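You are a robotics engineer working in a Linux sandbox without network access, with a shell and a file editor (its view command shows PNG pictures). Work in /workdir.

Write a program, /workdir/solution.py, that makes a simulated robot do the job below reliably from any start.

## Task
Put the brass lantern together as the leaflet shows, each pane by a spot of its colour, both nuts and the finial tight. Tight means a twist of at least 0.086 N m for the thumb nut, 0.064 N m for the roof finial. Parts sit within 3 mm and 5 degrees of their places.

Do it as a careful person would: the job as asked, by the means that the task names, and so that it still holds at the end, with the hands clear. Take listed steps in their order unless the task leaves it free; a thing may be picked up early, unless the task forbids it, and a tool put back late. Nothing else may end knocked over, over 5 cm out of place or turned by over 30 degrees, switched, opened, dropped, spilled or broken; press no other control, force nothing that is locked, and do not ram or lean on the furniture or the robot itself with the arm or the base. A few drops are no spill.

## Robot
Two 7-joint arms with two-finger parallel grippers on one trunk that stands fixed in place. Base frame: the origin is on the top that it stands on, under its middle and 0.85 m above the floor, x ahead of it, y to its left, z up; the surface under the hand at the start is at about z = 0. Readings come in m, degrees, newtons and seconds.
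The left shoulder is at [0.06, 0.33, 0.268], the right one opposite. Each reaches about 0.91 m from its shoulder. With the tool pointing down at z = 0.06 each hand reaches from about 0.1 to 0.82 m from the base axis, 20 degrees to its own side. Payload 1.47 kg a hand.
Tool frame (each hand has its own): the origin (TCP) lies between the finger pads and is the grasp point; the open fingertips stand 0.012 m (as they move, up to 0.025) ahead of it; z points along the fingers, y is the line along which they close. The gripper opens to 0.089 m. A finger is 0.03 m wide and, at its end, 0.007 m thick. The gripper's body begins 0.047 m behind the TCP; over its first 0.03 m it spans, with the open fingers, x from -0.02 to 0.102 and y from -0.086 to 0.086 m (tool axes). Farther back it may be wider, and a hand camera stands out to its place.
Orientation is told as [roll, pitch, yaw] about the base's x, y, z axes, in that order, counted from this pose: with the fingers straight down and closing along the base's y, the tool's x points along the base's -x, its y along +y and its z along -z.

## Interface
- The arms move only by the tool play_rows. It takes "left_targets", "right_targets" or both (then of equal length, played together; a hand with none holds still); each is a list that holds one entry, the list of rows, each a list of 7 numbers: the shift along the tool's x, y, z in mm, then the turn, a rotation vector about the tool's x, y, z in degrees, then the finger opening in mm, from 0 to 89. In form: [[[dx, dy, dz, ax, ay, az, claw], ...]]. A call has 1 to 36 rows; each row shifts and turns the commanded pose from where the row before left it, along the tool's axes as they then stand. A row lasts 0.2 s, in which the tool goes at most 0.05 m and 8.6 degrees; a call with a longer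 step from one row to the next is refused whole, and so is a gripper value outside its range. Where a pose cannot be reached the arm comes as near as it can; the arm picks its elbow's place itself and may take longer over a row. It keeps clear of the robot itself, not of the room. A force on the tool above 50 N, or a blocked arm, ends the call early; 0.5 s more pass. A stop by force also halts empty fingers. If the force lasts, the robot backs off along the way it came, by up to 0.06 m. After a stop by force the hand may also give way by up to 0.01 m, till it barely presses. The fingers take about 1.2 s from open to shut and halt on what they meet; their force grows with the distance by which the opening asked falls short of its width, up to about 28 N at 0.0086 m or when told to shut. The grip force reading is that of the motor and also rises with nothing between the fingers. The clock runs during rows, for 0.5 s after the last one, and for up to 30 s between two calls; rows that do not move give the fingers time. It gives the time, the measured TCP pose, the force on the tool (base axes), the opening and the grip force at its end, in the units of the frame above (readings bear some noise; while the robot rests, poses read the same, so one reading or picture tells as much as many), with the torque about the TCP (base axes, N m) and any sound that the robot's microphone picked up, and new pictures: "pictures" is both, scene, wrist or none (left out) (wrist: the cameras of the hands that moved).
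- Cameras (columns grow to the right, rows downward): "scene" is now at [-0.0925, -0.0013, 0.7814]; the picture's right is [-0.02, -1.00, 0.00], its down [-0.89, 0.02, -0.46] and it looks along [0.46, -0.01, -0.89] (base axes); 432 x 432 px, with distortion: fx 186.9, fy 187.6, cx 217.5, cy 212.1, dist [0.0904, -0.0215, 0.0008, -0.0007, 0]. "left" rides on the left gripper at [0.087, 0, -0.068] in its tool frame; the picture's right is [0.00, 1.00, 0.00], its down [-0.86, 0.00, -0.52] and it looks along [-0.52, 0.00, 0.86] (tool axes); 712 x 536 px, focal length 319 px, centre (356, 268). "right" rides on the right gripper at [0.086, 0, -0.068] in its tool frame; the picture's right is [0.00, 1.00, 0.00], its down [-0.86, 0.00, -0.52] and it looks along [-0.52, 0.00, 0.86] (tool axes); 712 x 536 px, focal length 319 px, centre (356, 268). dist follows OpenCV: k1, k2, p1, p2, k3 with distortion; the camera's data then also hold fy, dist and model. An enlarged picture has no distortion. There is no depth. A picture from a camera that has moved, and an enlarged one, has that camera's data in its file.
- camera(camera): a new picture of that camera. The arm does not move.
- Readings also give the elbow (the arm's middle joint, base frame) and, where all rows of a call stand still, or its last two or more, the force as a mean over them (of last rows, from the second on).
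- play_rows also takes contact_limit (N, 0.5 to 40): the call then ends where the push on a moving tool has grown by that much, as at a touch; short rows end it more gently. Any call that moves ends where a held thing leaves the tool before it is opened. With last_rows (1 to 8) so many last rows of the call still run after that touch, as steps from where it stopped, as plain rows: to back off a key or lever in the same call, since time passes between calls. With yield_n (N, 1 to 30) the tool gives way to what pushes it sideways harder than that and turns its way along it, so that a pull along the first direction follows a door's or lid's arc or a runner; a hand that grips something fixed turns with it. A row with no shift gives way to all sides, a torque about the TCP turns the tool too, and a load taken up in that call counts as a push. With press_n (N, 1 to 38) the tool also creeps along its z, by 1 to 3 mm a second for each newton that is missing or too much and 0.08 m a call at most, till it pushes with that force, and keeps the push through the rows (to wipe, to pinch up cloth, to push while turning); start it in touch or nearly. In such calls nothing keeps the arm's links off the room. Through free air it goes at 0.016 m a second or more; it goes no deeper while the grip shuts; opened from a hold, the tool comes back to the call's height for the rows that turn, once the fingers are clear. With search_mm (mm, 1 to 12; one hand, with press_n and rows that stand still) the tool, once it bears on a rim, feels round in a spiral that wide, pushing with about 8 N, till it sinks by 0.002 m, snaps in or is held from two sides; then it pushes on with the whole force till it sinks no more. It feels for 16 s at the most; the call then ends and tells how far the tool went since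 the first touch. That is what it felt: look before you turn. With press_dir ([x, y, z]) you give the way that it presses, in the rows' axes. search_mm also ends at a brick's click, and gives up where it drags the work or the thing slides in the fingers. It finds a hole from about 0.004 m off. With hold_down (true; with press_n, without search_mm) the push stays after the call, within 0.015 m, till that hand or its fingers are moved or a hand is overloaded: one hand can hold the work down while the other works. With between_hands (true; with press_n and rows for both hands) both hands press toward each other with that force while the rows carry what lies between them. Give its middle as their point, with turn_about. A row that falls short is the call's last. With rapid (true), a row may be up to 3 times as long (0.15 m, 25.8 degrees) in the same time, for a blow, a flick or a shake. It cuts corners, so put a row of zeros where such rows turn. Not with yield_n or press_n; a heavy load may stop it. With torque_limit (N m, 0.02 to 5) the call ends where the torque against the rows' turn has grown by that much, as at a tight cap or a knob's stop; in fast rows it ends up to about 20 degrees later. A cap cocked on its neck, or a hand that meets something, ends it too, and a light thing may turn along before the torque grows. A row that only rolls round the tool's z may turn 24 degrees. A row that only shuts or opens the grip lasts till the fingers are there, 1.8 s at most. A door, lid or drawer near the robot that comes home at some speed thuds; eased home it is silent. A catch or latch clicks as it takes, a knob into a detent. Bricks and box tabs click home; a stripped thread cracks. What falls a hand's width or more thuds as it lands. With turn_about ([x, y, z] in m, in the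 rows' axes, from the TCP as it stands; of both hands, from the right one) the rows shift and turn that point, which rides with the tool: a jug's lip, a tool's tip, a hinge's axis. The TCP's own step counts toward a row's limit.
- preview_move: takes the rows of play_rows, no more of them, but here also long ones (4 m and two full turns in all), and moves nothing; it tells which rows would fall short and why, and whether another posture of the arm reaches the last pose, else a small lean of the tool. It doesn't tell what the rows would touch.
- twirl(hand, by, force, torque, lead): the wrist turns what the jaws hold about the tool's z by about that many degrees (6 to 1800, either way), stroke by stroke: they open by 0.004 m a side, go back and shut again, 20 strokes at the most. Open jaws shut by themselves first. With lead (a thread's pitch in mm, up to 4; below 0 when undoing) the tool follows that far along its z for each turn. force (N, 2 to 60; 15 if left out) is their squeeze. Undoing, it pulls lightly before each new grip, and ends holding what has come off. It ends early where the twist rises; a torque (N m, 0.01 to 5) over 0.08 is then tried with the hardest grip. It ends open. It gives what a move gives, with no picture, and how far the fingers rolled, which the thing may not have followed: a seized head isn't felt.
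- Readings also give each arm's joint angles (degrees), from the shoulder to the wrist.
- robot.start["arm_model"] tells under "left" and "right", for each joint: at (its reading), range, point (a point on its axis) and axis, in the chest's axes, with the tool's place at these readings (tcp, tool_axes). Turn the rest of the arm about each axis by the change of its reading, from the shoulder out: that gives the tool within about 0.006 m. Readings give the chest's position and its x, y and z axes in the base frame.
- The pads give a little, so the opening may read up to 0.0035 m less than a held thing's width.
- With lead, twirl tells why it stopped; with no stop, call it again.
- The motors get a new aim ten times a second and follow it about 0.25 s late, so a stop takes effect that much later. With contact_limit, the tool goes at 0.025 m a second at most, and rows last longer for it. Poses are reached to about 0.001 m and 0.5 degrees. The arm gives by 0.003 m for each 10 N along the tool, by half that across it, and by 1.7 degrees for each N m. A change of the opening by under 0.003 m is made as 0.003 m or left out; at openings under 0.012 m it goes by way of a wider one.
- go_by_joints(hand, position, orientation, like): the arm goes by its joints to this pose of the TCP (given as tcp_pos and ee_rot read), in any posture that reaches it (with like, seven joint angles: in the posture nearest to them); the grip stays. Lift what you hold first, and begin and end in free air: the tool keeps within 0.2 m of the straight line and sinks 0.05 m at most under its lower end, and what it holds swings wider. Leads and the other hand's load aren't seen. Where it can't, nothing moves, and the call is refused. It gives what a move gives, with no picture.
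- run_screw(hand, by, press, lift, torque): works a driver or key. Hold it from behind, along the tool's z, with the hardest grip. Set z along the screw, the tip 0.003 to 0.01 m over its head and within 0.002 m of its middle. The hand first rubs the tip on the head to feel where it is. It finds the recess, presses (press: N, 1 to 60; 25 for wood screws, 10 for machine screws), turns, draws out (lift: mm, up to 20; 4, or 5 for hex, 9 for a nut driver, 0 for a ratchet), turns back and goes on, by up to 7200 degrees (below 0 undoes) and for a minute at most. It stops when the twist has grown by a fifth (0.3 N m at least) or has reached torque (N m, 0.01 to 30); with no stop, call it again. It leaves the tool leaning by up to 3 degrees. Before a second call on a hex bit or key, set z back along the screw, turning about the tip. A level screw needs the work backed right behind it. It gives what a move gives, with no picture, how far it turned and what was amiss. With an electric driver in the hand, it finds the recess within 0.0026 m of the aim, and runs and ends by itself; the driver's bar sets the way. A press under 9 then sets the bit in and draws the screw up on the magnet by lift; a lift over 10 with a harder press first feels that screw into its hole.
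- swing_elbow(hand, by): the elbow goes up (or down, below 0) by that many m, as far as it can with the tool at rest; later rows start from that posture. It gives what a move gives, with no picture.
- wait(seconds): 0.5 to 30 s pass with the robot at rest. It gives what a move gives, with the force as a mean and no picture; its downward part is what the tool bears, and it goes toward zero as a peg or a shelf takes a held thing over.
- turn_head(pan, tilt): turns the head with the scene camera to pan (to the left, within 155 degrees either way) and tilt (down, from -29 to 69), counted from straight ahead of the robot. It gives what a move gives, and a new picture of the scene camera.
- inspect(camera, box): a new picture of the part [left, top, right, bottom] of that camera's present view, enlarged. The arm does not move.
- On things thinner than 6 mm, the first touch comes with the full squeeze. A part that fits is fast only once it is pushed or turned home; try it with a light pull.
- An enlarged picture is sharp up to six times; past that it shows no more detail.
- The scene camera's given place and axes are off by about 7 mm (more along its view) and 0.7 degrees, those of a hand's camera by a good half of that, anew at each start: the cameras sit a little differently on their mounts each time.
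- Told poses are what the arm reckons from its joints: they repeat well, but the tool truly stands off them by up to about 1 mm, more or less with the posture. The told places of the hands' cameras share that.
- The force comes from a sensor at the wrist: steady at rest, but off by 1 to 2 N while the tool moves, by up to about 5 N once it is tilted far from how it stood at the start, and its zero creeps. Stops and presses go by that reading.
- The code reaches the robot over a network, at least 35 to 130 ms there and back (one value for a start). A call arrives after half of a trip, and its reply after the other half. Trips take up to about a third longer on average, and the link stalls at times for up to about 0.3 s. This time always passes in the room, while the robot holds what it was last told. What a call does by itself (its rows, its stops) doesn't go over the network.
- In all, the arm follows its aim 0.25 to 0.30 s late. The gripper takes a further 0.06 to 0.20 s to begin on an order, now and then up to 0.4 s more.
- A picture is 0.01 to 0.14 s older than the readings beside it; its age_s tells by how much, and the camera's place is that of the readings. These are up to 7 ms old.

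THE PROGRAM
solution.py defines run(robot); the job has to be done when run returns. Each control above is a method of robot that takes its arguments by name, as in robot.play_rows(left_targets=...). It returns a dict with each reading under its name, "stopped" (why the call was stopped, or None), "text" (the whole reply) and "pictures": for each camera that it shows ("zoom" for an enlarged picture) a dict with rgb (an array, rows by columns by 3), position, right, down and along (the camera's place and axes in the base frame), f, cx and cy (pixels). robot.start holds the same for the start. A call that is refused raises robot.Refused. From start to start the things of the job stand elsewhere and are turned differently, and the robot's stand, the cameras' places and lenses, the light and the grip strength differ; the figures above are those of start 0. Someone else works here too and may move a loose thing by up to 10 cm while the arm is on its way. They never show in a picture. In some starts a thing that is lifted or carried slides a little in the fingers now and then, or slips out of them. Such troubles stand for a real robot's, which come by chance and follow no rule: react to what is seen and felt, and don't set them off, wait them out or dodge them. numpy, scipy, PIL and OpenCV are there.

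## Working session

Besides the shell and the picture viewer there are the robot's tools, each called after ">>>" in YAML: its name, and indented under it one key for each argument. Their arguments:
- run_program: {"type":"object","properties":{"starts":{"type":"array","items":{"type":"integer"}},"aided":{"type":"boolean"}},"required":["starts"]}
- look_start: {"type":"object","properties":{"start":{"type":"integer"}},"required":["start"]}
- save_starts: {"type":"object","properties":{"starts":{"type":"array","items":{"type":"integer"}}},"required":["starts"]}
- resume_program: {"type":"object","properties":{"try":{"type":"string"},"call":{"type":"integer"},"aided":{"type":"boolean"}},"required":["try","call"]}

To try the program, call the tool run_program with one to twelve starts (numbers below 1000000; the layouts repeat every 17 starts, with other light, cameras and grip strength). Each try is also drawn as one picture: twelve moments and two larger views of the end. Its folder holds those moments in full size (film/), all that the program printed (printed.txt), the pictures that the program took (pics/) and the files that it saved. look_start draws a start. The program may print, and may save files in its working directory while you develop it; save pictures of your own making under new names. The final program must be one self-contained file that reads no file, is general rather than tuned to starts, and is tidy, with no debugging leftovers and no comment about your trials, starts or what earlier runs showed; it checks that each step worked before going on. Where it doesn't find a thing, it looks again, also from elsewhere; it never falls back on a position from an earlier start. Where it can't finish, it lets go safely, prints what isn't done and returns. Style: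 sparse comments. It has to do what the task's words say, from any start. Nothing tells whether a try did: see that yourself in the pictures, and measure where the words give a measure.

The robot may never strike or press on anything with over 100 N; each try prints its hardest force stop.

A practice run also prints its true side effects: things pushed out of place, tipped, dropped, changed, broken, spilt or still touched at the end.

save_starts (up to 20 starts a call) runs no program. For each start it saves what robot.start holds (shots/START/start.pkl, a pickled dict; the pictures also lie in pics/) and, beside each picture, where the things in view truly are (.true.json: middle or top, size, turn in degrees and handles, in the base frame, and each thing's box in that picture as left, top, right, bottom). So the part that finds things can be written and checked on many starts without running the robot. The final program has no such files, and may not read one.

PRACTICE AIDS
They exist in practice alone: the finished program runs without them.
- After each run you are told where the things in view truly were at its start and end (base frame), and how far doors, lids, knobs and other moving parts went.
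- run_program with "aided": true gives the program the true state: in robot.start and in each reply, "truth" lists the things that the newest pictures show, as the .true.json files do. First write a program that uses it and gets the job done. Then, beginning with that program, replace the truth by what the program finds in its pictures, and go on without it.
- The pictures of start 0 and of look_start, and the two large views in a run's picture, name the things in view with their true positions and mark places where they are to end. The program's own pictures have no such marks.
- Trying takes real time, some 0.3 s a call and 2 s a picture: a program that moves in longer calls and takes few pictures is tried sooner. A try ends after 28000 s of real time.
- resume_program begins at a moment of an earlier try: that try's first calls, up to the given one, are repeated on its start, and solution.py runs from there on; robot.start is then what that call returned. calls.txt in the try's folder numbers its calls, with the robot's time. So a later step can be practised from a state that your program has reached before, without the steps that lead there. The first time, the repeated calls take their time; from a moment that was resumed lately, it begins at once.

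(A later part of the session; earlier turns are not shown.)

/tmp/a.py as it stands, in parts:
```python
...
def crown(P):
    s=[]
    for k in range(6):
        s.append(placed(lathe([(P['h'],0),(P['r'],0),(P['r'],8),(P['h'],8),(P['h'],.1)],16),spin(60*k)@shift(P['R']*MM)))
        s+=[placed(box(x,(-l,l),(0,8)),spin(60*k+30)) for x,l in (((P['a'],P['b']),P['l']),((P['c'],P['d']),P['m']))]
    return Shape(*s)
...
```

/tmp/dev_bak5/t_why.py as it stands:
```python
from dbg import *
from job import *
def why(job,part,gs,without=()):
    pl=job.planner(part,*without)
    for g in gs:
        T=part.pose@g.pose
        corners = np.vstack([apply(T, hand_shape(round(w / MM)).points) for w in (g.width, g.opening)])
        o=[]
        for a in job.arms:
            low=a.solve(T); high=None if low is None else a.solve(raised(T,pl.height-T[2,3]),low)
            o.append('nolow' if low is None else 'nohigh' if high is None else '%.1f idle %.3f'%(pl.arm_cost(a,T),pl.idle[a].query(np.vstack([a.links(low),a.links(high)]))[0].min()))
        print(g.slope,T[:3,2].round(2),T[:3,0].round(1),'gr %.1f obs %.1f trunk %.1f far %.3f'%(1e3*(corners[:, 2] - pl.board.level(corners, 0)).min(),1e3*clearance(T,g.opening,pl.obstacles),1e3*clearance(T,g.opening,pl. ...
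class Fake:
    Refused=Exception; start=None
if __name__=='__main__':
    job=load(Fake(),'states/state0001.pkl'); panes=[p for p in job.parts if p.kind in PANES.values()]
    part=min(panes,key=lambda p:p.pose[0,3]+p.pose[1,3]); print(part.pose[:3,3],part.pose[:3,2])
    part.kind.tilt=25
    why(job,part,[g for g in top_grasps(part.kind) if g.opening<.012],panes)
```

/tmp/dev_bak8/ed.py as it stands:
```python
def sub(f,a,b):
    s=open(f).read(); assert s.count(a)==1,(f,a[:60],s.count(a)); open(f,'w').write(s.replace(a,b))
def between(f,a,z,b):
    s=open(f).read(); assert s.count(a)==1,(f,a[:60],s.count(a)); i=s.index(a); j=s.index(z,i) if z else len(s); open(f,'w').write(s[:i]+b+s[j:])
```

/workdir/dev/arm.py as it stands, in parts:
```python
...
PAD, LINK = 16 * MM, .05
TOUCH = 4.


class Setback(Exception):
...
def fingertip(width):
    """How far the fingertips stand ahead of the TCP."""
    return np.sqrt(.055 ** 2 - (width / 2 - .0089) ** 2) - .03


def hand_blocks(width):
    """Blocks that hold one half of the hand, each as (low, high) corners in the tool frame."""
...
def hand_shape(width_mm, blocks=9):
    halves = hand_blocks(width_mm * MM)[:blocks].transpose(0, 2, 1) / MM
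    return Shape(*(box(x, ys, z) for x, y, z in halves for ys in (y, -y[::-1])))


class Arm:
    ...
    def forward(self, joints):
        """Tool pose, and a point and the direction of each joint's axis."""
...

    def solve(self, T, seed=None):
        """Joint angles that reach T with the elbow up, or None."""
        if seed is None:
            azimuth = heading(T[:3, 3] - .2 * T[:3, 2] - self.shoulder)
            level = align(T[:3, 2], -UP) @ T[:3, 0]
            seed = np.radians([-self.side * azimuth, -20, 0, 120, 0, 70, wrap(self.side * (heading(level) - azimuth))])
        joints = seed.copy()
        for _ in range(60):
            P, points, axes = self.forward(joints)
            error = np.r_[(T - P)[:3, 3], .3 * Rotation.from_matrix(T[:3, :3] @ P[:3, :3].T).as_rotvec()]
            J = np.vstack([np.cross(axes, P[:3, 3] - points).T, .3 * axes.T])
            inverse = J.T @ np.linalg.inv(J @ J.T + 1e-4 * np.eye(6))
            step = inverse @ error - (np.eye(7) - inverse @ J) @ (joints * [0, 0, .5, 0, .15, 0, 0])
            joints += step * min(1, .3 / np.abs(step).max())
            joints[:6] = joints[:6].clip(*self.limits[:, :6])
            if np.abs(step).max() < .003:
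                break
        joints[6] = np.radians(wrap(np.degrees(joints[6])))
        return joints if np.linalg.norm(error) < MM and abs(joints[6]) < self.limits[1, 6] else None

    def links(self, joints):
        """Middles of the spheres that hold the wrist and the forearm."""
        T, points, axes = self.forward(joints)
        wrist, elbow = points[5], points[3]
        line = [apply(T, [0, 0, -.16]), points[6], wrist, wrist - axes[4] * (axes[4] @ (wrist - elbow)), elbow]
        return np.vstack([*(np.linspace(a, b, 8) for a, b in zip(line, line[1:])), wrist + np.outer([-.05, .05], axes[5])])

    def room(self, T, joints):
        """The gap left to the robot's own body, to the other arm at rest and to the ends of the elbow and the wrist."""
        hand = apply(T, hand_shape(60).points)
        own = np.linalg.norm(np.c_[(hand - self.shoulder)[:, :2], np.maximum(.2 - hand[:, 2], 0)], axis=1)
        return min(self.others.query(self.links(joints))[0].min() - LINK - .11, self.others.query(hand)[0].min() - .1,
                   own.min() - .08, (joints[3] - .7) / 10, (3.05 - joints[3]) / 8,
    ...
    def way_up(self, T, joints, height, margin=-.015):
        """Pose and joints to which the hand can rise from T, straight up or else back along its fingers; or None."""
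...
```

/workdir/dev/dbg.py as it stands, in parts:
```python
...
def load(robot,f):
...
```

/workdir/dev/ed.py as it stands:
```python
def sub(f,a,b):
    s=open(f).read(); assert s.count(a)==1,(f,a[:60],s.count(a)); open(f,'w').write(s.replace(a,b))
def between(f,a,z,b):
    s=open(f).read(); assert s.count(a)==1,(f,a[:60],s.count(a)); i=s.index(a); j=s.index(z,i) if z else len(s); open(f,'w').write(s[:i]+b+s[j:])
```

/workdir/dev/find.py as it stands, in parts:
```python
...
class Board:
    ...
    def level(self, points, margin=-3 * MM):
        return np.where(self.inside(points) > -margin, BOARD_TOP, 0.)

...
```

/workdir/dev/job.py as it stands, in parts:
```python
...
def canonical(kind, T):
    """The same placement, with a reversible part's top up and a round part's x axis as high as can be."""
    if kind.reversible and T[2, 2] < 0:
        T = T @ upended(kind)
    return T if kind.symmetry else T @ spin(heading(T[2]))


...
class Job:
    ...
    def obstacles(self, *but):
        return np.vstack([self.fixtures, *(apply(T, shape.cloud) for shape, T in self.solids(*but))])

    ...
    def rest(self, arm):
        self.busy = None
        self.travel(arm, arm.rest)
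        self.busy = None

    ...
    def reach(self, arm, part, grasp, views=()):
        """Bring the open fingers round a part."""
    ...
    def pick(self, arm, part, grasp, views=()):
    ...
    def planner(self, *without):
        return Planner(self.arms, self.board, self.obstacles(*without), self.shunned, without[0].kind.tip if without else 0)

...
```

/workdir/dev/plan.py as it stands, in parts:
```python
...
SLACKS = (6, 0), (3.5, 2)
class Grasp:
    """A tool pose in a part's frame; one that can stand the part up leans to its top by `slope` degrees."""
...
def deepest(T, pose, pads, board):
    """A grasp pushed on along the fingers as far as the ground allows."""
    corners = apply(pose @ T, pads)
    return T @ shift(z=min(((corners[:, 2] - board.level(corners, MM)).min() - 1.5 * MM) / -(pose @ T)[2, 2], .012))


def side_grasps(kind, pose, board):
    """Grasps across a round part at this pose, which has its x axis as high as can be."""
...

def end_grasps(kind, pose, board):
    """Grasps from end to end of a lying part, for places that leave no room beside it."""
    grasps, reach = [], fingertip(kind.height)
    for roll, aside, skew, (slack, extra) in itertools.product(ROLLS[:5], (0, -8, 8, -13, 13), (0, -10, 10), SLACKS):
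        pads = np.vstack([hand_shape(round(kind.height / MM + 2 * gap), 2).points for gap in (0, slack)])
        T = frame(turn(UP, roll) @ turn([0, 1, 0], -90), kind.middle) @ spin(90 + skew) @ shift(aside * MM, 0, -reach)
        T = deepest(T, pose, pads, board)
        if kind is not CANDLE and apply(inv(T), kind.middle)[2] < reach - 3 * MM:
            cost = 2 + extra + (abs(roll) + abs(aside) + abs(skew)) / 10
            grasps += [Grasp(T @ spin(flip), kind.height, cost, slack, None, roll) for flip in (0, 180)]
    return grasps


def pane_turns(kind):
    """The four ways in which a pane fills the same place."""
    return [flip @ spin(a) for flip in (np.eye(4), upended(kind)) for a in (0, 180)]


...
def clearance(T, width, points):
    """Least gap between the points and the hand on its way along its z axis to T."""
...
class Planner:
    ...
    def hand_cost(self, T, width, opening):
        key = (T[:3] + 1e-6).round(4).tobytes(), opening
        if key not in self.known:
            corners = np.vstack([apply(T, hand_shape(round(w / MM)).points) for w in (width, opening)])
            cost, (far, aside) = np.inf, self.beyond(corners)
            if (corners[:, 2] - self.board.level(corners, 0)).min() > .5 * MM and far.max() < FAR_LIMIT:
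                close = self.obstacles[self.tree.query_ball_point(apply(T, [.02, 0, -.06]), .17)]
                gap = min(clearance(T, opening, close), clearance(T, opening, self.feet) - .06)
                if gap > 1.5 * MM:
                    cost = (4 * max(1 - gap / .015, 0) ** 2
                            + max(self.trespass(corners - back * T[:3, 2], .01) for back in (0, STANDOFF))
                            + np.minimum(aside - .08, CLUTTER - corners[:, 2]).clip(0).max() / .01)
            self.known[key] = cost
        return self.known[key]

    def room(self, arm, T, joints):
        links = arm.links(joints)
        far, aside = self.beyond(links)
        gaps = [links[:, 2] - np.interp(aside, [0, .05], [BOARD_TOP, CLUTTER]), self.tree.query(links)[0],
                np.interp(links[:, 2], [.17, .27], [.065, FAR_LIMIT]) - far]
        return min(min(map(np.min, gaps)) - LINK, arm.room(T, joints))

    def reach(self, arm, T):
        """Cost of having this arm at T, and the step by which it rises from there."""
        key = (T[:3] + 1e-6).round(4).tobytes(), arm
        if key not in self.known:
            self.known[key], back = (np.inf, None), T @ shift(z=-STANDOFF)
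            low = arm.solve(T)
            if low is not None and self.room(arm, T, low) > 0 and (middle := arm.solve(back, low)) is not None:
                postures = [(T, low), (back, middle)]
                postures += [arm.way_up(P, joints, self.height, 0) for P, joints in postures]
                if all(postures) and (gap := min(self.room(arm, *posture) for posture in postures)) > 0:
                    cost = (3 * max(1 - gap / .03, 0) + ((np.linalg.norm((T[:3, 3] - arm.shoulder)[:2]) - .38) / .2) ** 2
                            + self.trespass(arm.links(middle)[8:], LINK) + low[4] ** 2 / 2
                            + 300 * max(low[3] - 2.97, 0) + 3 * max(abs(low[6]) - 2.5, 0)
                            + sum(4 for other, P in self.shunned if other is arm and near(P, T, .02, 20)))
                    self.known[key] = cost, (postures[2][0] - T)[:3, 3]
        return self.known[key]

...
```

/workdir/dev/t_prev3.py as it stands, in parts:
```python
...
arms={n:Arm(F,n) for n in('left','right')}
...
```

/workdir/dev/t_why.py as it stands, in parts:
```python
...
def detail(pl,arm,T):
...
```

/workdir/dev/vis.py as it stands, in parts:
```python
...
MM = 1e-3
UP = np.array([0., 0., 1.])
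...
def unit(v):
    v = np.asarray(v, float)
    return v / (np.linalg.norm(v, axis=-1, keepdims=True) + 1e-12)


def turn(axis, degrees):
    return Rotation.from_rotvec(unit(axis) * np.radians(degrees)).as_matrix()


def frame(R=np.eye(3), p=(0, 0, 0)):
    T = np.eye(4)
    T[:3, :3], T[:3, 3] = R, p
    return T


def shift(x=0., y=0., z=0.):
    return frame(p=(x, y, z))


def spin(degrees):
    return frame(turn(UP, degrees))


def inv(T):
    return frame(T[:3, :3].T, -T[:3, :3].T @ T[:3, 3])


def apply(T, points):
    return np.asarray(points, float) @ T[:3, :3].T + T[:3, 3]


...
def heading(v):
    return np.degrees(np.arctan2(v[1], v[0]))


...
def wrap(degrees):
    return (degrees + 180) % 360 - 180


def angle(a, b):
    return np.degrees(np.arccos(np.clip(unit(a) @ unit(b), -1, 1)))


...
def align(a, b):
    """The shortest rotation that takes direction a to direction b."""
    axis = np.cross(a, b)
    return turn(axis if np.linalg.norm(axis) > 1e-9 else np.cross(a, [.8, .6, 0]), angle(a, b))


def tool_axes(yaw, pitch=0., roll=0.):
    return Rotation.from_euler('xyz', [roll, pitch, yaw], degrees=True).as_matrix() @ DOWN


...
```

View /workdir/pics/a.png

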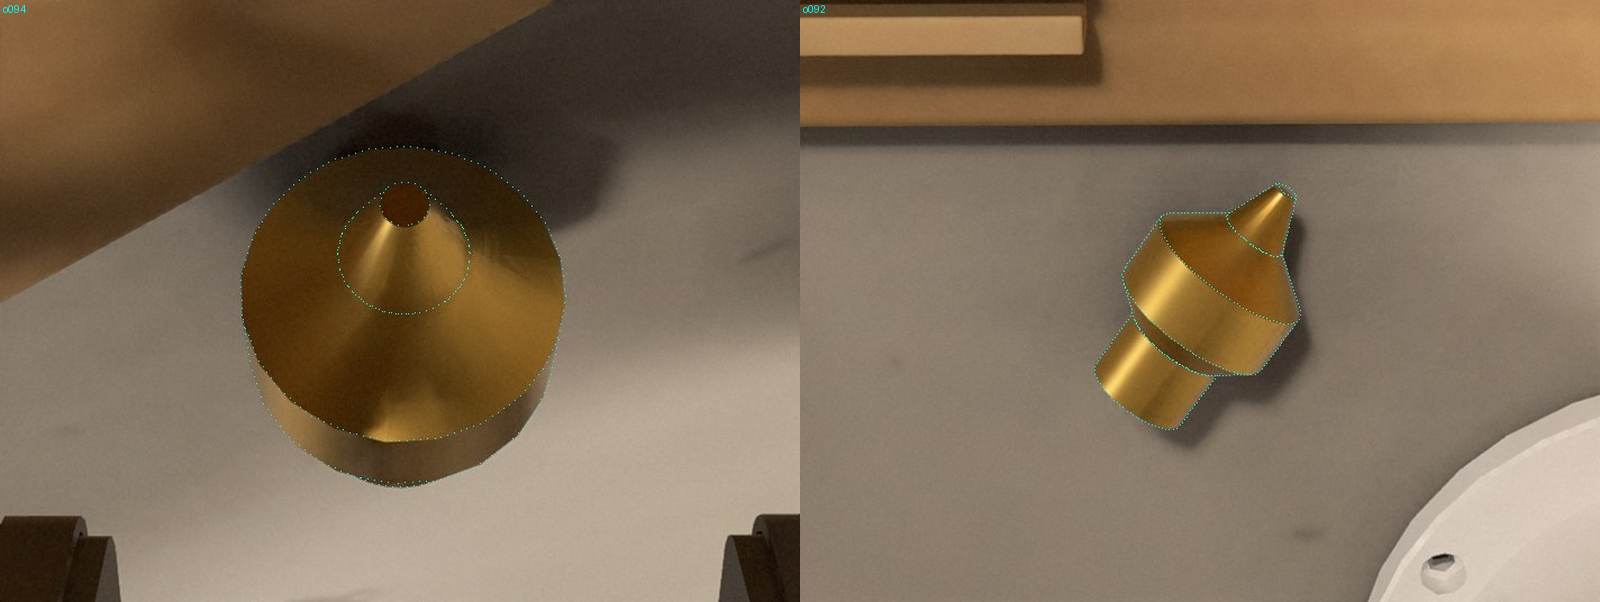

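```bash
cd /workdir/dev; cat t_why.py; cat > t_x.py <<'E'
from t_why import *
import pickle
job=load(Fake(),'../runs/033_start34/state0751.pkl')
D=pickle.load(open('../runs/033_start34/o094.pkl','rb'))
part=[p for p in job.parts if p.kind is J.FINIAL][0]; part.pose=J.canonical(part.kind,D['T'])
hand=D['views'][0]['hand']; print(hand)
T=hand[1]@J.shift(z=J.STANDOFF); w=hand[0]/1000
pl=job.planner(part); arm=job.arms[1]
print('board',job.board.pose[:3,3],job.board.half)
p=J.apply(J.inv(T),pl.obstacles); p[:,1]=abs(p[:,1])
for i,(lo,hi) in enumerate(J.hand_blocks(w)):
    g=np.linalg.norm(np.maximum(lo-p,p-hi).clip(0),axis=1); print(i,g.min().round(4),pl.obstacles[g.argmin()],p[g.argmin()])
c=J.apply(T,J.hand_shape(hand[0]).points); print((c[:,2]-job.board.level(c,0)).reshape(-1,8).min(1))
q=arm.solve(T); print(np.degrees(q), pl.room(arm,T,q), arm.room(T,q), pl.reach(arm,T), pl.hand_cost(T,part.kind.width,w))
print(arm.links(q)[::4])
E
python t_x.py
```

```text
"""t_why.py LAYOUT: runs the offline plan to the first setback, pickles the state to /tmp/fail_L.pkl"""
import sys
L=sys.argv[1:]; sys.argv=sys.argv[:1]
from t_plan import *
import dbg
def detail(pl,arm,T):
    low=arm.solve(T)
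    if low is None: return 'nolow'
    def rm(T,j):
        links=arm.links(j); far,aside=pl.beyond(links); hand=apply(T,hand_shape(60).points)
        own=np.linalg.norm(np.c_[(hand-arm.shoulder)[:,:2],np.maximum(.2-hand[:,2],0)],axis=1)
        d=dict(gr=(links[:,2]-np.interp(aside,[0,.05],[BOARD_TOP,CLUTTER])).min()-LINK,ob=pl.tree.query(links)[0].min()-LINK,far=(np.interp(links[:,2],[.17,.27],[.065,FAR_LIMIT])-far).min()-LINK,
          oth=arm.others.query(arm.links(j))[0].min()-LINK-.11,own=own.min()-.08,oh=arm.others.query(hand)[0].min()-.1,j4=(j[3]-.7)/10,j4b=(3.05-j[3])/8)
        return ','.join('%s%.0f'%(k,v*1e3) for k,v in d.items() if v<0)
    back=T@shift(z=-STANDOFF); mid=arm.solve(back,low)
    s='L:'+rm(T,low)
    if mid is None: return s+' nomid'
    s+=' M:'+rm(back,mid)
    for P,j in ((T,low),(back,mid)):
        w=arm.way_up(P,j,pl.height)
        if not w:
            Q=shift(z=max(pl.height-P[2,3],0))@P; h=arm.solve(Q,j); s+=' noup(%s)'%('ik' if h is None else rm(Q,h))
        else: s+=' U:'+rm(*w)
    return s+' =%.1f'%pl.reach(arm,T)[0]
def why(job,part,gs,pose=None):
    pl=job.planner(part); pose=part.pose if pose is None else pose
    for g in gs:
        T=pose@g.pose
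        corners=np.vstack([apply(T,hand_shape(round(w/MM)).points) for w in (g.width,g.opening)])
        print(g.slope,T[:3,2].round(2),'yaw%.0f'%heading(-T[:3,0]),'gr%.1f obs%.1f ft%.0f far%.0f hc%.1f'%(1e3*(corners[:,2]-pl.board.level(corners,0)).min(),1e3*clearance(T,g.opening,pl.obstacles),1e3*clearance(T,g.opening,pl.feet)-60,1e3*pl.beyond(corners)[0].max(),pl.hand_cost(T,g.width,g.opening)),[detail(pl,a,T) for a in job.arms])
if __name__=='__main__':
  J.PATIENCE=1
  for f in L:
    job=load(Fake(),'states/state%04d.pkl'%int(f)); job.parts=[p for p in job.parts if p.pose is not None]
    job.assemble(); dbg.ST['calls']=9000+int(f); 
    import os; os.chdir('/tmp'); dbg.save(job); os.chdir('/workdir/dev')
    print([ (p.kind.name,p.pose[:3,3],p.pose[:3,2]) for p in job.unfinished()][:3], job.board.pose[:2,3], job.board.half, job.base.pose[:3,3])
(41, array([[ 0.612 , -0.5458, -0.5724,  0.182 ],
       [-0.5549, -0.812 ,  0.181 , -0.2515],
       [-0.5635,  0.2068, -0.7998,  0.072 ],
       [ 0.    ,  0.    ,  0.    ,  1.    ]]))
board [0.2923 0.0159 0.    ] [0.1201 0.3679]
0 0.001 [ 0.173 -0.229  0.01 ] [0.017  0.0262 0.0138]
1 0.0026 [ 0.173  -0.2191  0.01  ] [0.0115 0.0342 0.0156]
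2 0.0043 [ 0.1936 -0.2168  0.026 ] [ 0.0137  0.044  -0.0086]
3 0.0117 [ 0.2059 -0.2104  0.0257] [ 0.0179  0.056  -0.0142]
4 0.0168 [ 0.2294 -0.1991  0.0262] [ 0.0257  0.0779 -0.026 ]
5 0.0222 [ 0.2292 -0.2207  0.0262] [ 0.0375  0.0603 -0.0298]
6 0.0378 [ 0.2462 -0.2205  0.0257] [ 0.0481  0.0698 -0.0391]
7 0.0786 [ 0.206  -0.2214  0.0257] [ 0.0241  0.0471 -0.0163]
8 0.0253 [ 0.246  -0.3522  0.01  ] [ 0.13    0.034  -0.0503]
[0.0122 0.0024 0.0234 0.0121 0.0429 0.0182 0.0525 0.0249 0.0445 0.0301 0.0458 0.0355 0.058  0.0477 0.0928 0.0887 0.01   0.0055]
[ 15.6158 -14.2055  -2.189  171.877   21.1589  56.8219  34.213 ] 0.006272526032114645 0.006272526032114645 (np.float64(12.955197913191986), array([ 0.1716, -0.0543,  0.2399])) inf
[[ 0.2478 -0.2723  0.164 ]
 [ 0.2445 -0.2713  0.1593]
 [ 0.242  -0.2705  0.1558]
 [ 0.2385 -0.2804  0.2254]
 [ 0.2358 -0.2879  0.2775]
 [ 0.1639 -0.3069  0.4586]
 [ 0.11   -0.3211  0.5944]
 [ 0.0702 -0.3305  0.5776]
 [ 0.2305 -0.337   0.2703]]
```

```bash
cd /workdir/dev; cat > t_x.py <<'E'
from t_why import *
import pickle
job=load(Fake(),'../runs/033_start34/state0751.pkl')
D=pickle.load(open('../runs/033_start34/o094.pkl','rb'))
part=[p for p in job.parts if p.kind is J.FINIAL][0]; part.pose=J.canonical(part.kind,D['T'])
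pl=job.planner(part); kind=part.kind
gs=J.side_grasps(kind,part.pose,job.board)+J.end_grasps(kind,part.pose,job.board)
print(len(gs), part.pose)
rows=[]
for g in gs:
    T=part.pose@g.pose; hc=pl.hand_cost(T,g.width,g.opening)
    if hc<np.inf:
        rows.append((min(pl.reach(a,T)[0] for a in job.arms)+hc+g.cost,g,hc,T))
rows.sort(key=lambda r:r[0]); print(len(rows))
seen=set()
for c,g,hc,T in rows:
    k=(tuple(T[:3,2].round(2)),round(heading(-T[:3,0])),g.width)
    if k in seen: continue
    seen.add(k)
    q=job.arms[1].solve(T)
    print('%.1f w%.0f sl%s g%.1f hc%.1f obs%.1f'%(c,g.width*1e3,g.slope,g.cost,hc,1e3*clearance(T,g.opening,pl.obstacles)),T[:3,2].round(2),'yaw%.0f'%heading(-T[:3,0]),None if q is None else np.degrees(q[3]).round(1),[detail(pl,a,T) for a in job.arms])
E
python t_x.py | cut -c1-230 | head -50
```

```text
446 [[-0.004  -0.5597  0.8287  0.1264]
 [ 0.0027 -0.8287 -0.5597 -0.2275]
 [ 1.     -0.      0.0049  0.0143]
 [ 0.      0.      0.      1.    ]]
124
21.0 w29 sl35 g2.8 hc3.0 obs1.9 [-0.57  0.18 -0.8 ] yaw138 172.3 ['L:oth-8,oh-27 M:oh-6 noup(oh-40) noup(oh-29,j4-20) =inf', 'L: M: U:own-8 U: =15.2']
21.2 w29 slNone g2.8 hc3.0 obs1.9 [-0.57  0.18 -0.8 ] yaw-42 172.3 ['L:oth-8,oh-27 M:oh-6 noup(oh-40) noup(oh-29,j4-20) =inf', 'L: M: U:own-8 U: =15.4']
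24.6 w29 slNone g5.4 hc1.1 obs7.1 [-0.43 -0.18 -0.88] yaw140 172.8 ['L:oh-19 M:oh-0 U: U:oh-10 =inf', 'L: M: U:own-0 U: =18.0']
24.7 w29 slNone g5.4 hc1.1 obs7.1 [-0.43 -0.18 -0.88] yaw-40 172.8 ['nolow', 'L: M: U:own-0 U: =18.2']
28.6 w29 slNone g3.4 hc1.1 obs7.0 [-0.36 -0.24 -0.9 ] yaw142 173.9 ['L:oh-20 M:oh-2 U: U:oh-9 =inf', 'L: M: U:own-1 U: =24.1']
28.8 w29 slNone g3.4 hc1.1 obs7.0 [-0.36 -0.24 -0.9 ] yaw-38 174.0 ['nolow', 'L: M: U:own-1 U: =24.2']
inf w29 slNone g2.0 hc1.9 obs7.0 [ 0.32 -0.43 -0.84] yaw153 None ['L:oh-40 M:oh-29 noup(oth-13,oh-35) noup(oth-30,oh-25) =inf', 'nolow']
inf w29 slNone g2.0 hc1.9 obs7.0 [ 0.32 -0.43 -0.84] yaw-27 None ['L:oh-40 M:oh-29 noup(oth-13,oh-35) noup(oth-30,oh-25) =inf', 'nolow']
inf w29 slNone g2.0 hc1.8 obs5.9 [ 0.11 -0.31 -0.94] yaw149 None ['L:oth-1,oh-39 M:oh-30 noup(oh-35) noup(oh-25) =inf', 'nolow']
inf w29 slNone g2.0 hc1.8 obs5.9 [ 0.11 -0.31 -0.94] yaw-31 None ['L:oth-1,oh-39 M:oh-30 noup(oh-35) noup(oh-25) =inf', 'nolow']
inf w29 slNone g2.0 hc1.9 obs8.0 [-0.11 -0.17 -0.98] yaw146 None ['L:oth-3,oh-40 M:oh-31 U: U: =inf', 'nolow']
inf w29 slNone g2.0 hc1.9 obs8.0 [-0.11 -0.17 -0.98] yaw-34 None ['L:oth-3,oh-40 M:oh-31 U: U: =inf', 'nolow']
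inf w29 slNone g3.2 hc1.1 obs7.0 [-0.22 -0.34 -0.91] yaw146 175.2 ['L:oh-22 M:oh-4 U: U:oh-7 =inf', 'L:j4b-1 M: U:own-3 U: =inf']
inf w29 slNone g3.2 hc1.1 obs7.0 [-0.22 -0.34 -0.91] yaw-34 175.2 ['nolow', 'L:j4b-1 M: U:own-3 U: =inf']
inf w29 slNone g2.0 hc1.5 obs8.1 [-0.25 -0.08 -0.96] yaw144 None ['L:oh-39 M:oth-5,oh-29 U: U: =inf', 'nolow']
inf w29 slNone g2.0 hc1.5 obs8.1 [-0.25 -0.08 -0.96] yaw-36 None ['L:oh-39 M:oth-5,oh-29 U: U: =inf', 'nolow']
inf w29 slNone g2.0 hc1.2 obs7.7 [-0.32 -0.02 -0.95] yaw143 None ['L:oh-38 M:oth-4,oh-26 U: U: =inf', 'nolow']
inf w29 slNone g2.0 hc1.2 obs7.7 [-0.32 -0.02 -0.95] yaw-37 None ['L:oh-38 M:oth-4,oh-26 U: U: =inf', 'nolow']
inf w29 slNone g2.0 hc1.1 obs7.0 [-0.39  0.03 -0.92] yaw142 None ['L:oth-6,oh-37 M:oth-1,oh-23 U: U: =inf', 'nolow']
inf w29 slNone g2.0 hc1.1 obs7.0 [-0.39  0.03 -0.92] yaw-38 None ['L:oth-6,oh-37 M:oth-1,oh-23 U: U: =inf', 'nolow']
inf w29 sl30 g2.8 hc2.7 obs4.0 [-0.41  0.28 -0.87] yaw146 None ['L:oth-50,oh-44 M:oth-30,oh-28 noup(oh-55,j4-29) noup(ik) =inf', 'nolow']
inf w29 slNone g2.8 hc2.7 obs4.0 [-0.41  0.28 -0.87] yaw-34 None ['L:oth-50,oh-44 M:oth-30,oh-28 noup(oh-55,j4-29) noup(ik) =inf', 'nolow']
inf w29 sl30 g2.2 hc2.8 obs2.5 [-0.51  0.13 -0.85] yaw139 175.5 ['L:oth-12,oh-31 M:oh-12 noup(oh-38) noup(oh-29) =inf', 'L:j4b-2 M: U:own-12 U: =inf']
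inf w29 slNone g2.2 hc2.8 obs2.5 [-0.51  0.13 -0.85] yaw-41 175.5 ['L:oth-12,oh-31 M:oh-12 noup(oh-38) noup(oh-29) =inf', 'L:j4b-2 M: U:own-12 U: =inf']
inf w29 sl35 g0.8 hc2.9 obs2.2 [-0.47  0.32 -0.82] yaw146 None ['L:oth-45,oh-40 M:oth-20,oh-20 noup(ik) noup(ik) =inf', 'nolow']
inf w29 slNone g0.8 hc2.9 obs2.2 [-0.47  0.32 -0.82] yaw-34 None ['L:oth-45,oh-40 M:oth-20,oh-20 noup(ik) noup(ik) =inf', 'nolow']
inf w45 slNone g5.5 hc1.0 obs7.6 [-0.11 -0.17 -0.98] yaw-134 None ['L:oth-13,oh-25 M:oth-14,oh-16 U: U: =inf', 'nolow']
inf w45 slNone g6.7 hc1.0 obs7.4 [-0.22 -0.34 -0.91] yaw-135 None ['L:oh-0 M: U: U:oh-10 =inf', 'nolow']
```

```bash
cd /workdir/dev; cat > t_x.py <<'E'
from t_why import *
job=load(Fake(),'../runs/033_start34/state0751.pkl')
a=job.arms[1]; print(np.degrees(a.limits)); print(np.degrees(a.zero))
print(a.points, a.axes)
E
python t_x.py; cat t_plan.py; cat t_prev3.py; cat res.sh
```

```text
[[-170.9893 -111.9893 -170.9893    1.0107 -170.9893  -90.9893 -170.9893]
 [ 170.9893  113.9893  170.9893  176.9893  170.9893  173.9893  170.9893]]
[  83.37  -16.97  -51.16  119.96  -13.89   71.42 -142.1 ]
[[ 0.0599 -0.33    0.268 ]
 [ 0.0599 -0.33    0.268 ]
 [ 0.0501 -0.4149  0.5483]
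 [ 0.0944 -0.3884  0.5579]
 [ 0.3806 -0.1884  0.5199]
 [ 0.3806 -0.1884  0.5199]
 [ 0.4404 -0.1417  0.4229]] [[ 0.      0.      1.    ]
 [-0.9934  0.1151  0.    ]
 [-0.0336 -0.2899  0.9565]
 [-0.5372  0.8123  0.2273]
 [ 0.747   0.5833 -0.3191]
 [-0.6155  0.7881 -0.0001]
 [-0.0003 -0.0004 -1.    ]]
from dbg import *
import job as J
from job import *
del print
class Fake:
    Refused=Exception; start=None
OUT=[]
def lg(*a,**k):
    if a[0]=='plan seat':
        if VERB or a[-1]>1 or a[-3]>9: OUT.append('%s:%s%s$%.0f'%(a[1],a[2][0],'/%.0f'%a[-1] if a[-1]>1 else '',a[-3]))
    elif a[0]=='plan move': OUT.append('MOVE(%s %s %s z%.2f->%.0f,%.0f %s $%.0f)'%(a[1],a[2][0],a[3],a[4][2],*a[5][:2]*1e3,'up' if abs(a[6][2])>.7 else 'lie',a[7]))
    elif a[0]=='plan base': OUT.append('BASE(%s %.0f,%.0f)'%(a[1][0],*a[2][:2]*1e3))
builtins.log=lg; VERB=0
LAST=[0]
def pick(self,arm,part,grasp,views=()): self.busy=arm; LAST[0]=grasp; return Load(arm,part,grasp)
def insert(self,load,seat,entry): p=load.part; p.seat=seat; p.pose=self.base.pose@seat; p.tight=True
def set_down(self,load,goal):
    part=load.part
    if .8 < goal[2, 2] < .999 and part.kind.lean: goal = self.board.rest(part.kind, align(goal[:3, 2], UP) @ goal[:3, :3], goal[:2, 3])
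    part.pose = canonical(part.kind, goal)
Job.pick=pick; Job.insert=Job.screw_on=insert; Job.set_down=set_down; Job.examine=lambda s,p:[]; Job.sight_lantern=Job.search=Job.overview=lambda *a:None
J.PATIENCE=4
for f in sys.argv[1:]:
    job=load(Fake(),'states/state%04d.pkl'%int(f) if f.isdigit() else f); OUT.clear(); t=time.process_time()
    job.parts=[p for p in job.parts if p.pose is not None]
    job.assemble(); print(f,'%.0fs'%(time.process_time()-t),' '.join(OUT),[p.kind.name for p in job.unfinished()] or '',flush=True)
from dbg import *
from job import *
from scipy.spatial.distance import cdist
from scipy.optimize import least_squares
P=pickle.load(open('../runs/028_start0/prev.pkl','rb'))
class F: start=P['start']
arms={n:Arm(F,n) for n in('left','right')}
rows=[r for r in pickle.load(open('/tmp/rows.pkl','rb')) if r[3] is not None and 'other' in r[1]]
for n,a in arms.items():
    T,p,ax=a.forward(a.zero); print(n,np.cross(ax[5],ax[6])@(p[6]-p[5]), np.cross(ax[1],UP)@(T[:3,3]-p[1]))
for name in arms:
  D=[]
  for d,w,y,q in rows:
    if d['arm']!=name: continue
    a=arms[d['arm']]; o=arms['right' if d['arm']=='left' else 'left']; D.append((a.forward(q),o.forward(d['idle']),a.links(q)))
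  def gaps(x):
    out=[]
    for (T,p,ax),(U,op,oax),L in D:
        A=[(np.linspace(p[5],p[5]+x[0]*ax[5],4),x[1]),(L[:16],x[2]),(L[16:],x[3]),(apply(T,[[.087,0,-.08]]),x[4]),(apply(T,[[0,0,-.06],[0,0,0]]),x[8])]
        B=[(np.linspace(op[1],op[1]+x[5]*oax[1],4),.08),(np.linspace(op[1],op[2],12),x[6]),(np.linspace(op[1]*[1,1,0],op[1],10),x[7])]
        out.append(min(cdist(a,b).min()-r-s for a,r in A for b,s in B))
    return np.array(out)
  for s in(-.05,.05):
    for t in(-.05,.05):
        x0=np.array([s,.06,.06,.06,.03,t,.08,.08,.05]); r=least_squares(lambda x:np.r_[gaps(x),.1*(x-x0)],x0,x_scale=.01,max_nfev=15)
        print(name,(r.x*1e3).round(),(gaps(r.x).std()*1e3).round(1))
#!/bin/bash
# res.sh TRY CALL [python line]: writes a solution.py that resumes from a saved state
cat > /workdir/solution.py <<EOT
import sys; sys.path.insert(0,'/workdir/dev')
from dbg import *
def run(robot):
    job=load(Proxy(robot),'/workdir/runs/$1/state%04d.pkl'%$2)
    try:
        ${3:-pass}
        job.assemble()
    except Exception: print(traceback.format_exc()[-500:])
EOT
```

```bash
cd /workdir/dev; cat > t_x.py <<'E'
from t_why import *
job=load(Fake(),'../runs/033_start34/state0751.pkl')
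a=job.arms[1]
def ik(T,j5,seed):
    def res(x):
        q=np.r_[x[:4],j5,x[4:]]; P=a.forward(q)[0]
        return np.r_[(T-P)[:3,3],.3*Rotation.from_matrix(T[:3,:3]@P[:3,:3].T).as_rotvec()]
    r=least_squares(res,seed); return np.r_[r.x[:4],j5,r.x[4:]],np.linalg.norm(r.fun)
rng=np.random.default_rng(0)
for r,tilt in ((.124,0),(.124,12),(.124,24),(.17,0)):
    d=unit(np.array([.085,.09,0])); T=frame(turn(np.cross(UP,d),tilt)@tool_axes(138),a.shoulder*[1,1,0]+r*d+.03*UP)
    print('r',r,'tilt',tilt,T[:3,2])
    for j5 in (0,45,90,120,150,165):
        sols=[]
        for k in range(14):
            q,e=ik(T,np.radians(j5),np.radians([45+rng.normal()*60,rng.normal()*40,rng.normal()*70,150,rng.normal()*40,0]))
            q=wrap(np.degrees(q))
            if e<1e-4 and 0<q[3]<180 and abs(q[1])<90 and abs(q[2])<=90 and not any(np.abs(q-s).max()<2 for s in sols): sols.append(q)
        for q in sols:
            L=a.links(np.radians(q)); print('  ',q.round(),'wrist r %.3f z %.3f'%(np.linalg.norm((L[16]-a.shoulder)[:2]),L[16,2]), 'elbow',(L[31]-a.shoulder).round(2))
E
python t_x.py
```

```text
r 0.124 tilt 0 [ 0.  0. -1.]
   [134. -41. -62. 178. 120. -42.  -7.] wrist r 0.151 z 0.277 elbow [ 0.15 -0.09  0.24]
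   [107. -18. -44. 171. 150. -25. -46.] wrist r 0.186 z 0.277 elbow [ 0.05 -0.04  0.29]
   [ 83. -12. -28. 169. 165. -23. -69.] wrist r 0.196 z 0.277 elbow [ 0.02 -0.02  0.3 ]
r 0.124 tilt 12 [-0.1428 -0.1512 -0.9781]
   [149. -51. -84. 167. 120. -55. -13.] wrist r 0.205 z 0.268 elbow [ 0.22 -0.07  0.19]
   [-30.  19.  88. 161. 150. -34. -51.] wrist r 0.237 z 0.259 elbow [ 0.11 -0.    0.28]
   [-20.   9.  73. 159. 165. -31. -71.] wrist r 0.246 z 0.257 elbow [0.08 0.02 0.29]
r 0.124 tilt 24 [-0.2793 -0.2957 -0.9135]
   [ 47. -23.   0. 177.   0.  51.  89.] wrist r 0.155 z 0.286 elbow [-0.05 -0.05  0.29]
   [ -5. -43.  69. 174.  45.  65.  56.] wrist r 0.171 z 0.281 elbow [-0.18  0.07  0.23]
   [-23.  66.  85. 158. 120. -70. -15.] wrist r 0.252 z 0.248 elbow [ 0.27 -0.06  0.11]
   [ -7.  28.  63. 152. 150. -44. -53.] wrist r 0.283 z 0.231 elbow [0.17 0.03 0.25]
   [ 13.  19.  39. 150. 165. -40. -72.] wrist r 0.291 z 0.226 elbow [0.13 0.06 0.26]
r 0.17 tilt 0 [ 0.  0. -1.]
   [142. -35. -75. 168. 120. -39. -15.] wrist r 0.202 z 0.277 elbow [ 0.15 -0.06  0.25]
   [130. -13. -72. 162. 150. -25. -51.] wrist r 0.233 z 0.277 elbow [ 0.07 -0.01  0.29]
   [119.  -6. -67. 160. 165. -23. -71.] wrist r 0.243 z 0.277 elbow [0.05 0.01 0.29]
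```

```bash
cd /workdir/dev; python - <<'E'
from ed import *
between('arm.py','    def solve(self, T, seed=None):','    def links(self','''    def solve(self, T, seed=None):
        """Joint angles that reach T, or None. Close to the arm's own foot the wrist is turned over."""
        if seed is not None:
            return self.settle(T, seed)
        azimuth = heading(T[:3, 3] - .2 * T[:3, 2] - self.shoulder)
        roll = self.side * (heading(align(T[:3, 2], -UP) @ T[:3, 0]) - azimuth)
        joints = self.settle(T, np.radians([-self.side * azimuth, -20, 0, 120, 0, 70, wrap(roll)]))
        if (joints is None or joints[3] > FOLDED) and np.linalg.norm((T[:3, 3] - self.shoulder)[:2]) < .22:
            turned = [self.settle(T, np.radians([-self.side * azimuth, 0, 0, 160, over, -30, wrap(roll - over)]))
                      for over in (165, -165)]
            return min((q for q in (joints, *turned) if q is not None), default=None,
                       key=lambda q: max(q[3], FOLDED) + abs(q[6]) / 100)
        return joints

    def settle(self, T, seed):
        """Joint angles near the seed that reach T with the elbow up, or None."""
        joints, liked = seed.copy(), np.eye(7)[4] * 3.1 * np.round(seed[4] / np.pi)
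        for _ in range(60):
            P, points, axes = self.forward(joints)
            error = np.r_[(T - P)[:3, 3], .3 * Rotation.from_matrix(T[:3, :3] @ P[:3, :3].T).as_rotvec()]
            J = np.vstack([np.cross(axes, P[:3, 3] - points).T, .3 * axes.T])
            inverse = J.T @ np.linalg.inv(J @ J.T + 1e-4 * np.eye(6))
            slack = (joints - liked * .92) * ([0, 0, .03, 0, 1, 0, 0] if liked.any() else [0, 0, .5, 0, .15, 0, 0])
            step = inverse @ error - (np.eye(7) - inverse @ J) @ slack
            joints += step * min(1, .3 / np.abs(step).max())
            joints[:6] = joints[:6].clip(*self.limits[:, :6])
            if np.abs(step).max() < .003:
                break
        joints[6] = np.radians(wrap(np.degrees(joints[6])))
        return joints if np.linalg.norm(error) < MM and abs(joints[6]) < self.limits[1, 6] else None

''')
sub('arm.py','TOUCH = 4.\n','TOUCH = 4.\nFOLDED = np.radians(167)\n')
E
cat > t_x.py <<'E'
from t_why import *
job=load(Fake(),'../runs/033_start34/state0751.pkl')
for a in job.arms:
  for r,tilt,side in ((.124,0,0),(.124,12,0),(.124,24,0),(.17,0,0),(.1,15,0),(.14,0,20),(.14,-10,0)):
    d=unit(np.array([.085,-.09*a.side,0])); 
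    for yaw in (138,-42):
        T=frame(turn(d,side)@turn(np.cross(UP,d),tilt)@tool_axes(yaw*-a.side),a.shoulder*[1,1,0]+r*d+.03*UP)
        t=time.process_time(); q=a.solve(T); t=time.process_time()-t
        up=None if q is None else a.way_up(T,q,.3)
        print(a.name,r,tilt,side,yaw,None if q is None else np.degrees(q).round(),'%.0fms'%(t*1e3), up and np.degrees(up[1]).round(), up and (up[0]-T)[:3,3].round(2))
E
python t_x.py
```

```text
left 0.124 0 0 138 [ 82. -12. -27. 169. 165. -23. -69.] 36ms None None
left 0.124 0 0 -42 [  11.  -12.   28.  169. -165.  -23.   66.] 24ms None None
left 0.124 12 0 138 None 35ms None None
left 0.124 12 0 -42 None 35ms None None
left 0.124 24 0 138 [ 16.  19.  35. 150. 166. -40. -74.] 16ms None None
left 0.124 24 0 -42 [  78.   19.  -35.  150. -166.  -40.   71.] 16ms None None
left 0.17 0 0 138 None 36ms None None
left 0.17 0 0 -42 None 35ms None None
left 0.1 15 0 138 None 39ms None None
left 0.1 15 0 -42 None 59ms None None
left 0.14 0 20 138 [119.   6. -31. 163. 154. -28. -26.] 59ms None None
left 0.14 0 20 -42 [ 159.   25.  -87.  161. -165.  -27.   98.] 36ms None None
left 0.14 -10 0 138 [ 65. -20.  -7. 174. 164. -16. -64.] 19ms None None
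left 0.14 -10 0 -42 [  28.  -20.    7.  174. -164.  -16.   61.] 39ms None None
right 0.124 0 0 138 [ 82. -12. -27. 169. 165. -23. -69.] 51ms None None
right 0.124 0 0 -42 [  11.  -12.   27.  169. -165.  -23.   66.] 52ms None None
right 0.124 12 0 138 None 35ms None None
right 0.124 12 0 -42 None 46ms None None
right 0.124 24 0 138 [ 16.  19.  35. 150. 166. -40. -74.] 31ms None None
right 0.124 24 0 -42 [  78.   19.  -35.  150. -166.  -40.   71.] 32ms None None
right 0.17 0 0 138 None 93ms None None
right 0.17 0 0 -42 None 57ms None None
right 0.1 15 0 138 None 71ms None None
right 0.1 15 0 -42 None 60ms None None
right 0.14 0 20 138 [ -66.   25.   87.  161.  165.  -27. -101.] 62ms [-94.  50. 131. 130. 164. -87. -88.] [ 0.07 -0.07  0.27]
right 0.14 0 20 -42 [ -25.    6.   31.  163. -154.  -28.   23.] 54ms [ -31.  -20.   19.  131. -164.  -87.   24.] [ 0.07 -0.07  0.27]
right 0.14 -10 0 138 [ 65. -20.  -7. 174. 164. -16. -64.] 31ms None None
right 0.14 -10 0 -42 [  28.  -20.    7.  174. -164.  -16.   62.] 31ms None None
```

```bash
cd /workdir/dev; cp /tmp/dev_bak8/arm.py arm.py
python - <<'E'
from ed import *
between('plan.py','def end_grasps(','def pane_turns(','''def rough_grasps(kind, pose, board):
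    """Grasps of a lying part aslant or from end to end, which serve to bring it to a roomier place."""
    grasps, girth = [], kind.shape.points[np.abs(kind.shape.points[:, 0]) < 2 * MM]
    for skew in range(15, 180, 15) if kind is not CANDLE else ():
        level = turn([0, 1, 0], -90) @ turn(UP, skew)
        span = girth @ level[:, 1]
        ends, width = girth[[span.argmin(), span.argmax()]], np.ptp(span)
        slant = angle(unit(ends[1] - ends[0]), level[:, 1])
        for tilt, aside, (slack, extra) in itertools.product(range(-40, 41, 10), (0, -8, 8), SLACKS) if slant < 30 else ():
            pads = np.vstack([hand_shape(round(width / MM + 2 * gap), 2).points for gap in (0, slack)])
            T = frame(level @ turn([0, 1, 0], tilt), ends.mean(0)) @ shift(aside * MM, 0, -fingertip(width))
            T = deepest(T, pose, pads, board)
            x, _, z = apply(inv(T), ends).T
            if np.abs(x).max() < PAD - 2 * MM and z.max() < fingertip(width) - 3 * MM:
                cost = 2 + extra + (abs(tilt) / 2 + abs(aside) + slant) / 10
                grasps += [Grasp(T @ spin(flip), width, cost, slack) for flip in (0, 180)]
    return grasps


''')
sub('job.py','end_grasps(','rough_grasps(')
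sub('plan.py','''cost = (4 * max(1 - gap / .015, 0) ** 2
''','''cost = (4 * max(1 - gap / .015, 0) ** 2 + max(3.5 * MM - gap, 0) / (.3 * MM)
''')
sub('plan.py','sum(4 for other, P in self.shunned','sum(7 for other, P in self.shunned')
E
grep -n "^def angle" -A4 vis.py; cat > t_x.py <<'E'
from t_why import *
import pickle
job=load(Fake(),'../runs/033_start34/state0751.pkl')
part=[p for p in job.parts if p.kind is J.FINIAL][0]; kind=part.kind
rng=np.random.default_rng(int(L[0])); first=part.pose
edge=job.board.pose[0,3]-job.board.half[0]
for n in range(int(L[1])):
    while n:
        xy=rng.uniform([.1,-.46],[.165,-.2]); part.pose=J.canonical(kind,job.board.rest(kind,turn(UP,rng.uniform(0,360))@turn([0,1,0],-90),[0,0]))
        part.pose=shift(*(xy-apply(part.pose,kind.middle)[:2]))@part.pose
        c=part.cloud
        if c[:,0].max()<edge-.002 and np.linalg.norm(c[:,:2]-job.arms[1].shoulder[:2],axis=1).min()>.085: break
    pl=job.planner(part); t=time.process_time(); out=[]
    for gs in (J.side_grasps(kind,part.pose,job.board),J.rough_grasps(kind,part.pose,job.board)):
        ch=pl.pick(part,gs,lambda g:[(0,shift(.33,-.2,.0264)@spin(a)@frame(turn([0,1,0],-90))@spin(-g.roll)) for a in range(0,360,30)],None)
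        if not ch: out.append('none'); continue
        T=part.pose@ch.grasp.pose
        out.append('$%.0f %s w%.0f obs%.1f j4=%.0f %s'%(ch.cost,ch.arm.name[0],ch.grasp.width*1e3,1e3*clearance(T,ch.grasp.opening,pl.obstacles),np.degrees(ch.arm.solve(T)[3]),T[:3,2].round(2)))
    m=apply(part.pose,kind.middle); print('%.3f %.3f r%.3f h%4.0f %.0fs'%(*m[:2],np.linalg.norm((m-job.arms[1].shoulder)[:2]),heading(part.pose[:3,2]),time.process_time()-t),' | '.join(out),flush=True)
E
python t_x.py 0 12 > /tmp/a.txt & python t_x.py 1 12 | tail -n +2; wait; cat /tmp/a.txt
```

```text
72:def angle(a, b):
73-    return np.degrees(np.arccos(np.clip(unit(a) @ unit(b), -1, 1)))
74-
75-
76-def apart(A, B):
0.133 -0.213 r0.138 h-128 8s $8 l w29 obs8.3 j4=130 [-0.   -0.33 -0.94] | $9 l w31 obs10.6 j4=118 [-0.27 -0.21 -0.94]
0.129 -0.425 r0.118 h -35 7s $13 r w29 obs51.9 j4=168 [-0.47  0.33 -0.82] | $19 r w31 obs42.6 j4=166 [-0.6   0.22 -0.77]
0.118 -0.418 r0.106 h 169 6s $27 r w29 obs55.5 j4=173 [-0.46  0.27 -0.85] | $19 r w31 obs41.5 j4=168 [-0.58  0.28 -0.77]
0.134 -0.430 r0.124 h  44 8s $29 r w29 obs65.5 j4=173 [-0.09  0.46 -0.88] | $17 r w45 obs50.0 j4=169 [-0.35  0.36 -0.87]
0.151 -0.410 r0.121 h 109 6s $9 r w29 obs32.0 j4=169 [-0.33  0.42 -0.85] | $17 r w46 obs21.9 j4=166 [-0.64 -0.04 -0.77]
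0.112 -0.439 r0.121 h 128 5s $12 r w29 obs74.1 j4=170 [-0.31  0.39 -0.87] | $17 r w31 obs75.3 j4=171 [-0.19  0.46 -0.87]
0.118 -0.458 r0.141 h  52 14s $12 r w29 obs100.6 j4=169 [ 0.16  0.51 -0.85] | $16 r w46 obs79.9 j4=168 [-0.3   0.4  -0.87]
0.147 -0.243 r0.123 h -79 5s $17 r w29 obs3.4 j4=171 [-0.08 -0.53 -0.85] | $34 r w46 obs4.1 j4=174 [-0.5   0.03 -0.87]
0.154 -0.230 r0.137 h  58 2s $8 l w29 obs8.1 j4=127 [-0.02 -0.39 -0.92] | $28 r w35 obs1.7 j4=171 [-0.44 -0.23 -0.87]
0.145 -0.414 r0.119 h -37 5s $12 r w29 obs35.4 j4=167 [-0.46  0.35 -0.82] | $18 r w31 obs32.9 j4=165 [-0.59  0.24 -0.77]
0.145 -0.427 r0.129 h -45 8s $12 r w29 obs46.6 j4=170 [-0.36  0.35 -0.87] | $15 r w31 obs45.9 j4=169 [-0.43  0.25 -0.87]
0.145 -0.240 r0.123 h -35 8s $22 r w29 obs2.7 j4=172 [-0.58  0.19 -0.79] | none
0.141 -0.390 r0.101 h-165 4s $32 r w29 obs23.1 j4=174 [-0.53  0.05 -0.85] | $17 r w31 obs16.4 j4=170 [-0.64  0.   -0.77]
0.111 -0.236 r0.108 h  15 5s $8 r w29 obs37.6 j4=169 [-0.51 -0.31 -0.8 ] | $16 r w46 obs20.6 j4=167 [-0.   -0.64 -0.77]
0.132 -0.229 r0.124 h 156 8s $22 r w29 obs15.1 j4=172 [-0.4  -0.26 -0.88] | $13 l w46 obs3.9 j4=126 [-0.05 -0.34 -0.94]
0.116 -0.232 r0.113 h-159 6s $12 r w29 obs34.4 j4=171 [-0.4  -0.35 -0.85] | $12 r w44 obs13.9 j4=167 [-0.1  -0.64 -0.77]
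0.122 -0.421 r0.110 h -18 7s $13 r w29 obs55.4 j4=168 [-0.49  0.34 -0.8 ] | $20 r w31 obs39.7 j4=171 [-0.64  0.03 -0.77]
0.126 -0.408 r0.103 h-147 5s none | $22 r w46 obs30.0 j4=168 [-0.48  0.43 -0.77]
0.113 -0.215 r0.127 h -49 6s $15 r w29 obs30.9 j4=171 [ 0.2  -0.49 -0.85] | $8 l w46 obs21.4 j4=123 [-0.19 -0.29 -0.94]
0.129 -0.212 r0.137 h  -0 9s $7 r w29 obs22.2 j4=166 [-0.57 -0.17 -0.8 ] | $9 l w46 obs4.4 j4=129 [-0.09 -0.33 -0.94]
0.110 -0.207 r0.133 h 140 6s $10 r w29 obs25.9 j4=169 [ 0.02 -0.51 -0.86] | $7 l w46 obs19.0 j4=128 [-0.14 -0.31 -0.94]
0.152 -0.220 r0.144 h -84 2s $29 r w29 obs6.6 j4=174 [ 0.23 -0.48 -0.85] | $11 l w46 obs5.5 j4=109 [-0.32 -0.12 -0.94]
0.139 -0.239 r0.120 h-128 3s $10 r w29 obs3.7 j4=170 [-0.45 -0.29 -0.85] | $17 l w35 obs2.5 j4=107 [-0.32 -0.13 -0.94]
```

```bash
cd /workdir/dev; cat > t_y.py <<'E'
from t_why import *
job=load(Fake(),'../runs/033_start34/state0751.pkl')
part=[p for p in job.parts if p.kind is J.FINIAL][0]; kind=part.kind
gs=[g for g in J.rough_grasps(kind,part.pose,job.board) if g.slack==6 or 1]
print(len(gs)); gs=[g for g in gs if (part.pose@g.pose)[:2,2]@unit(np.array([.085,.09]))<-.42]
pl=job.planner(part)
for g in gs:
    T=part.pose@g.pose
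    if g.slack==6: continue
    corners=np.vstack([apply(T,hand_shape(round(w/MM)).points) for w in (g.width,g.opening)])
    print('w%.0f'%(g.width*1e3),T[:3,2].round(2),'yaw%.0f'%heading(-T[:3,0]),'gr%.1f obs%.1f ft%.0f'%(1e3*(corners[:,2]-pl.board.level(corners,0)).min(),1e3*clearance(T,g.opening,pl.obstacles),1e3*clearance(T,g.opening,pl.feet)-60),detail(pl,job.arms[1],T))
E
python t_y.py | head -40
```

```text
292
w44 [-0.46 -0.21 -0.86] yaw26 gr1.5 obs5.6 ft-1 nolow
w44 [-0.46 -0.21 -0.86] yaw-154 gr1.5 obs0.1 ft36 L: M: U: U: =11.5
w44 [-0.59 -0.27 -0.76] yaw26 gr1.5 obs4.9 ft20 nolow
w44 [-0.59 -0.27 -0.76] yaw-154 gr-8.0 obs0.0 ft38 L: M: U: U: =3.0
```

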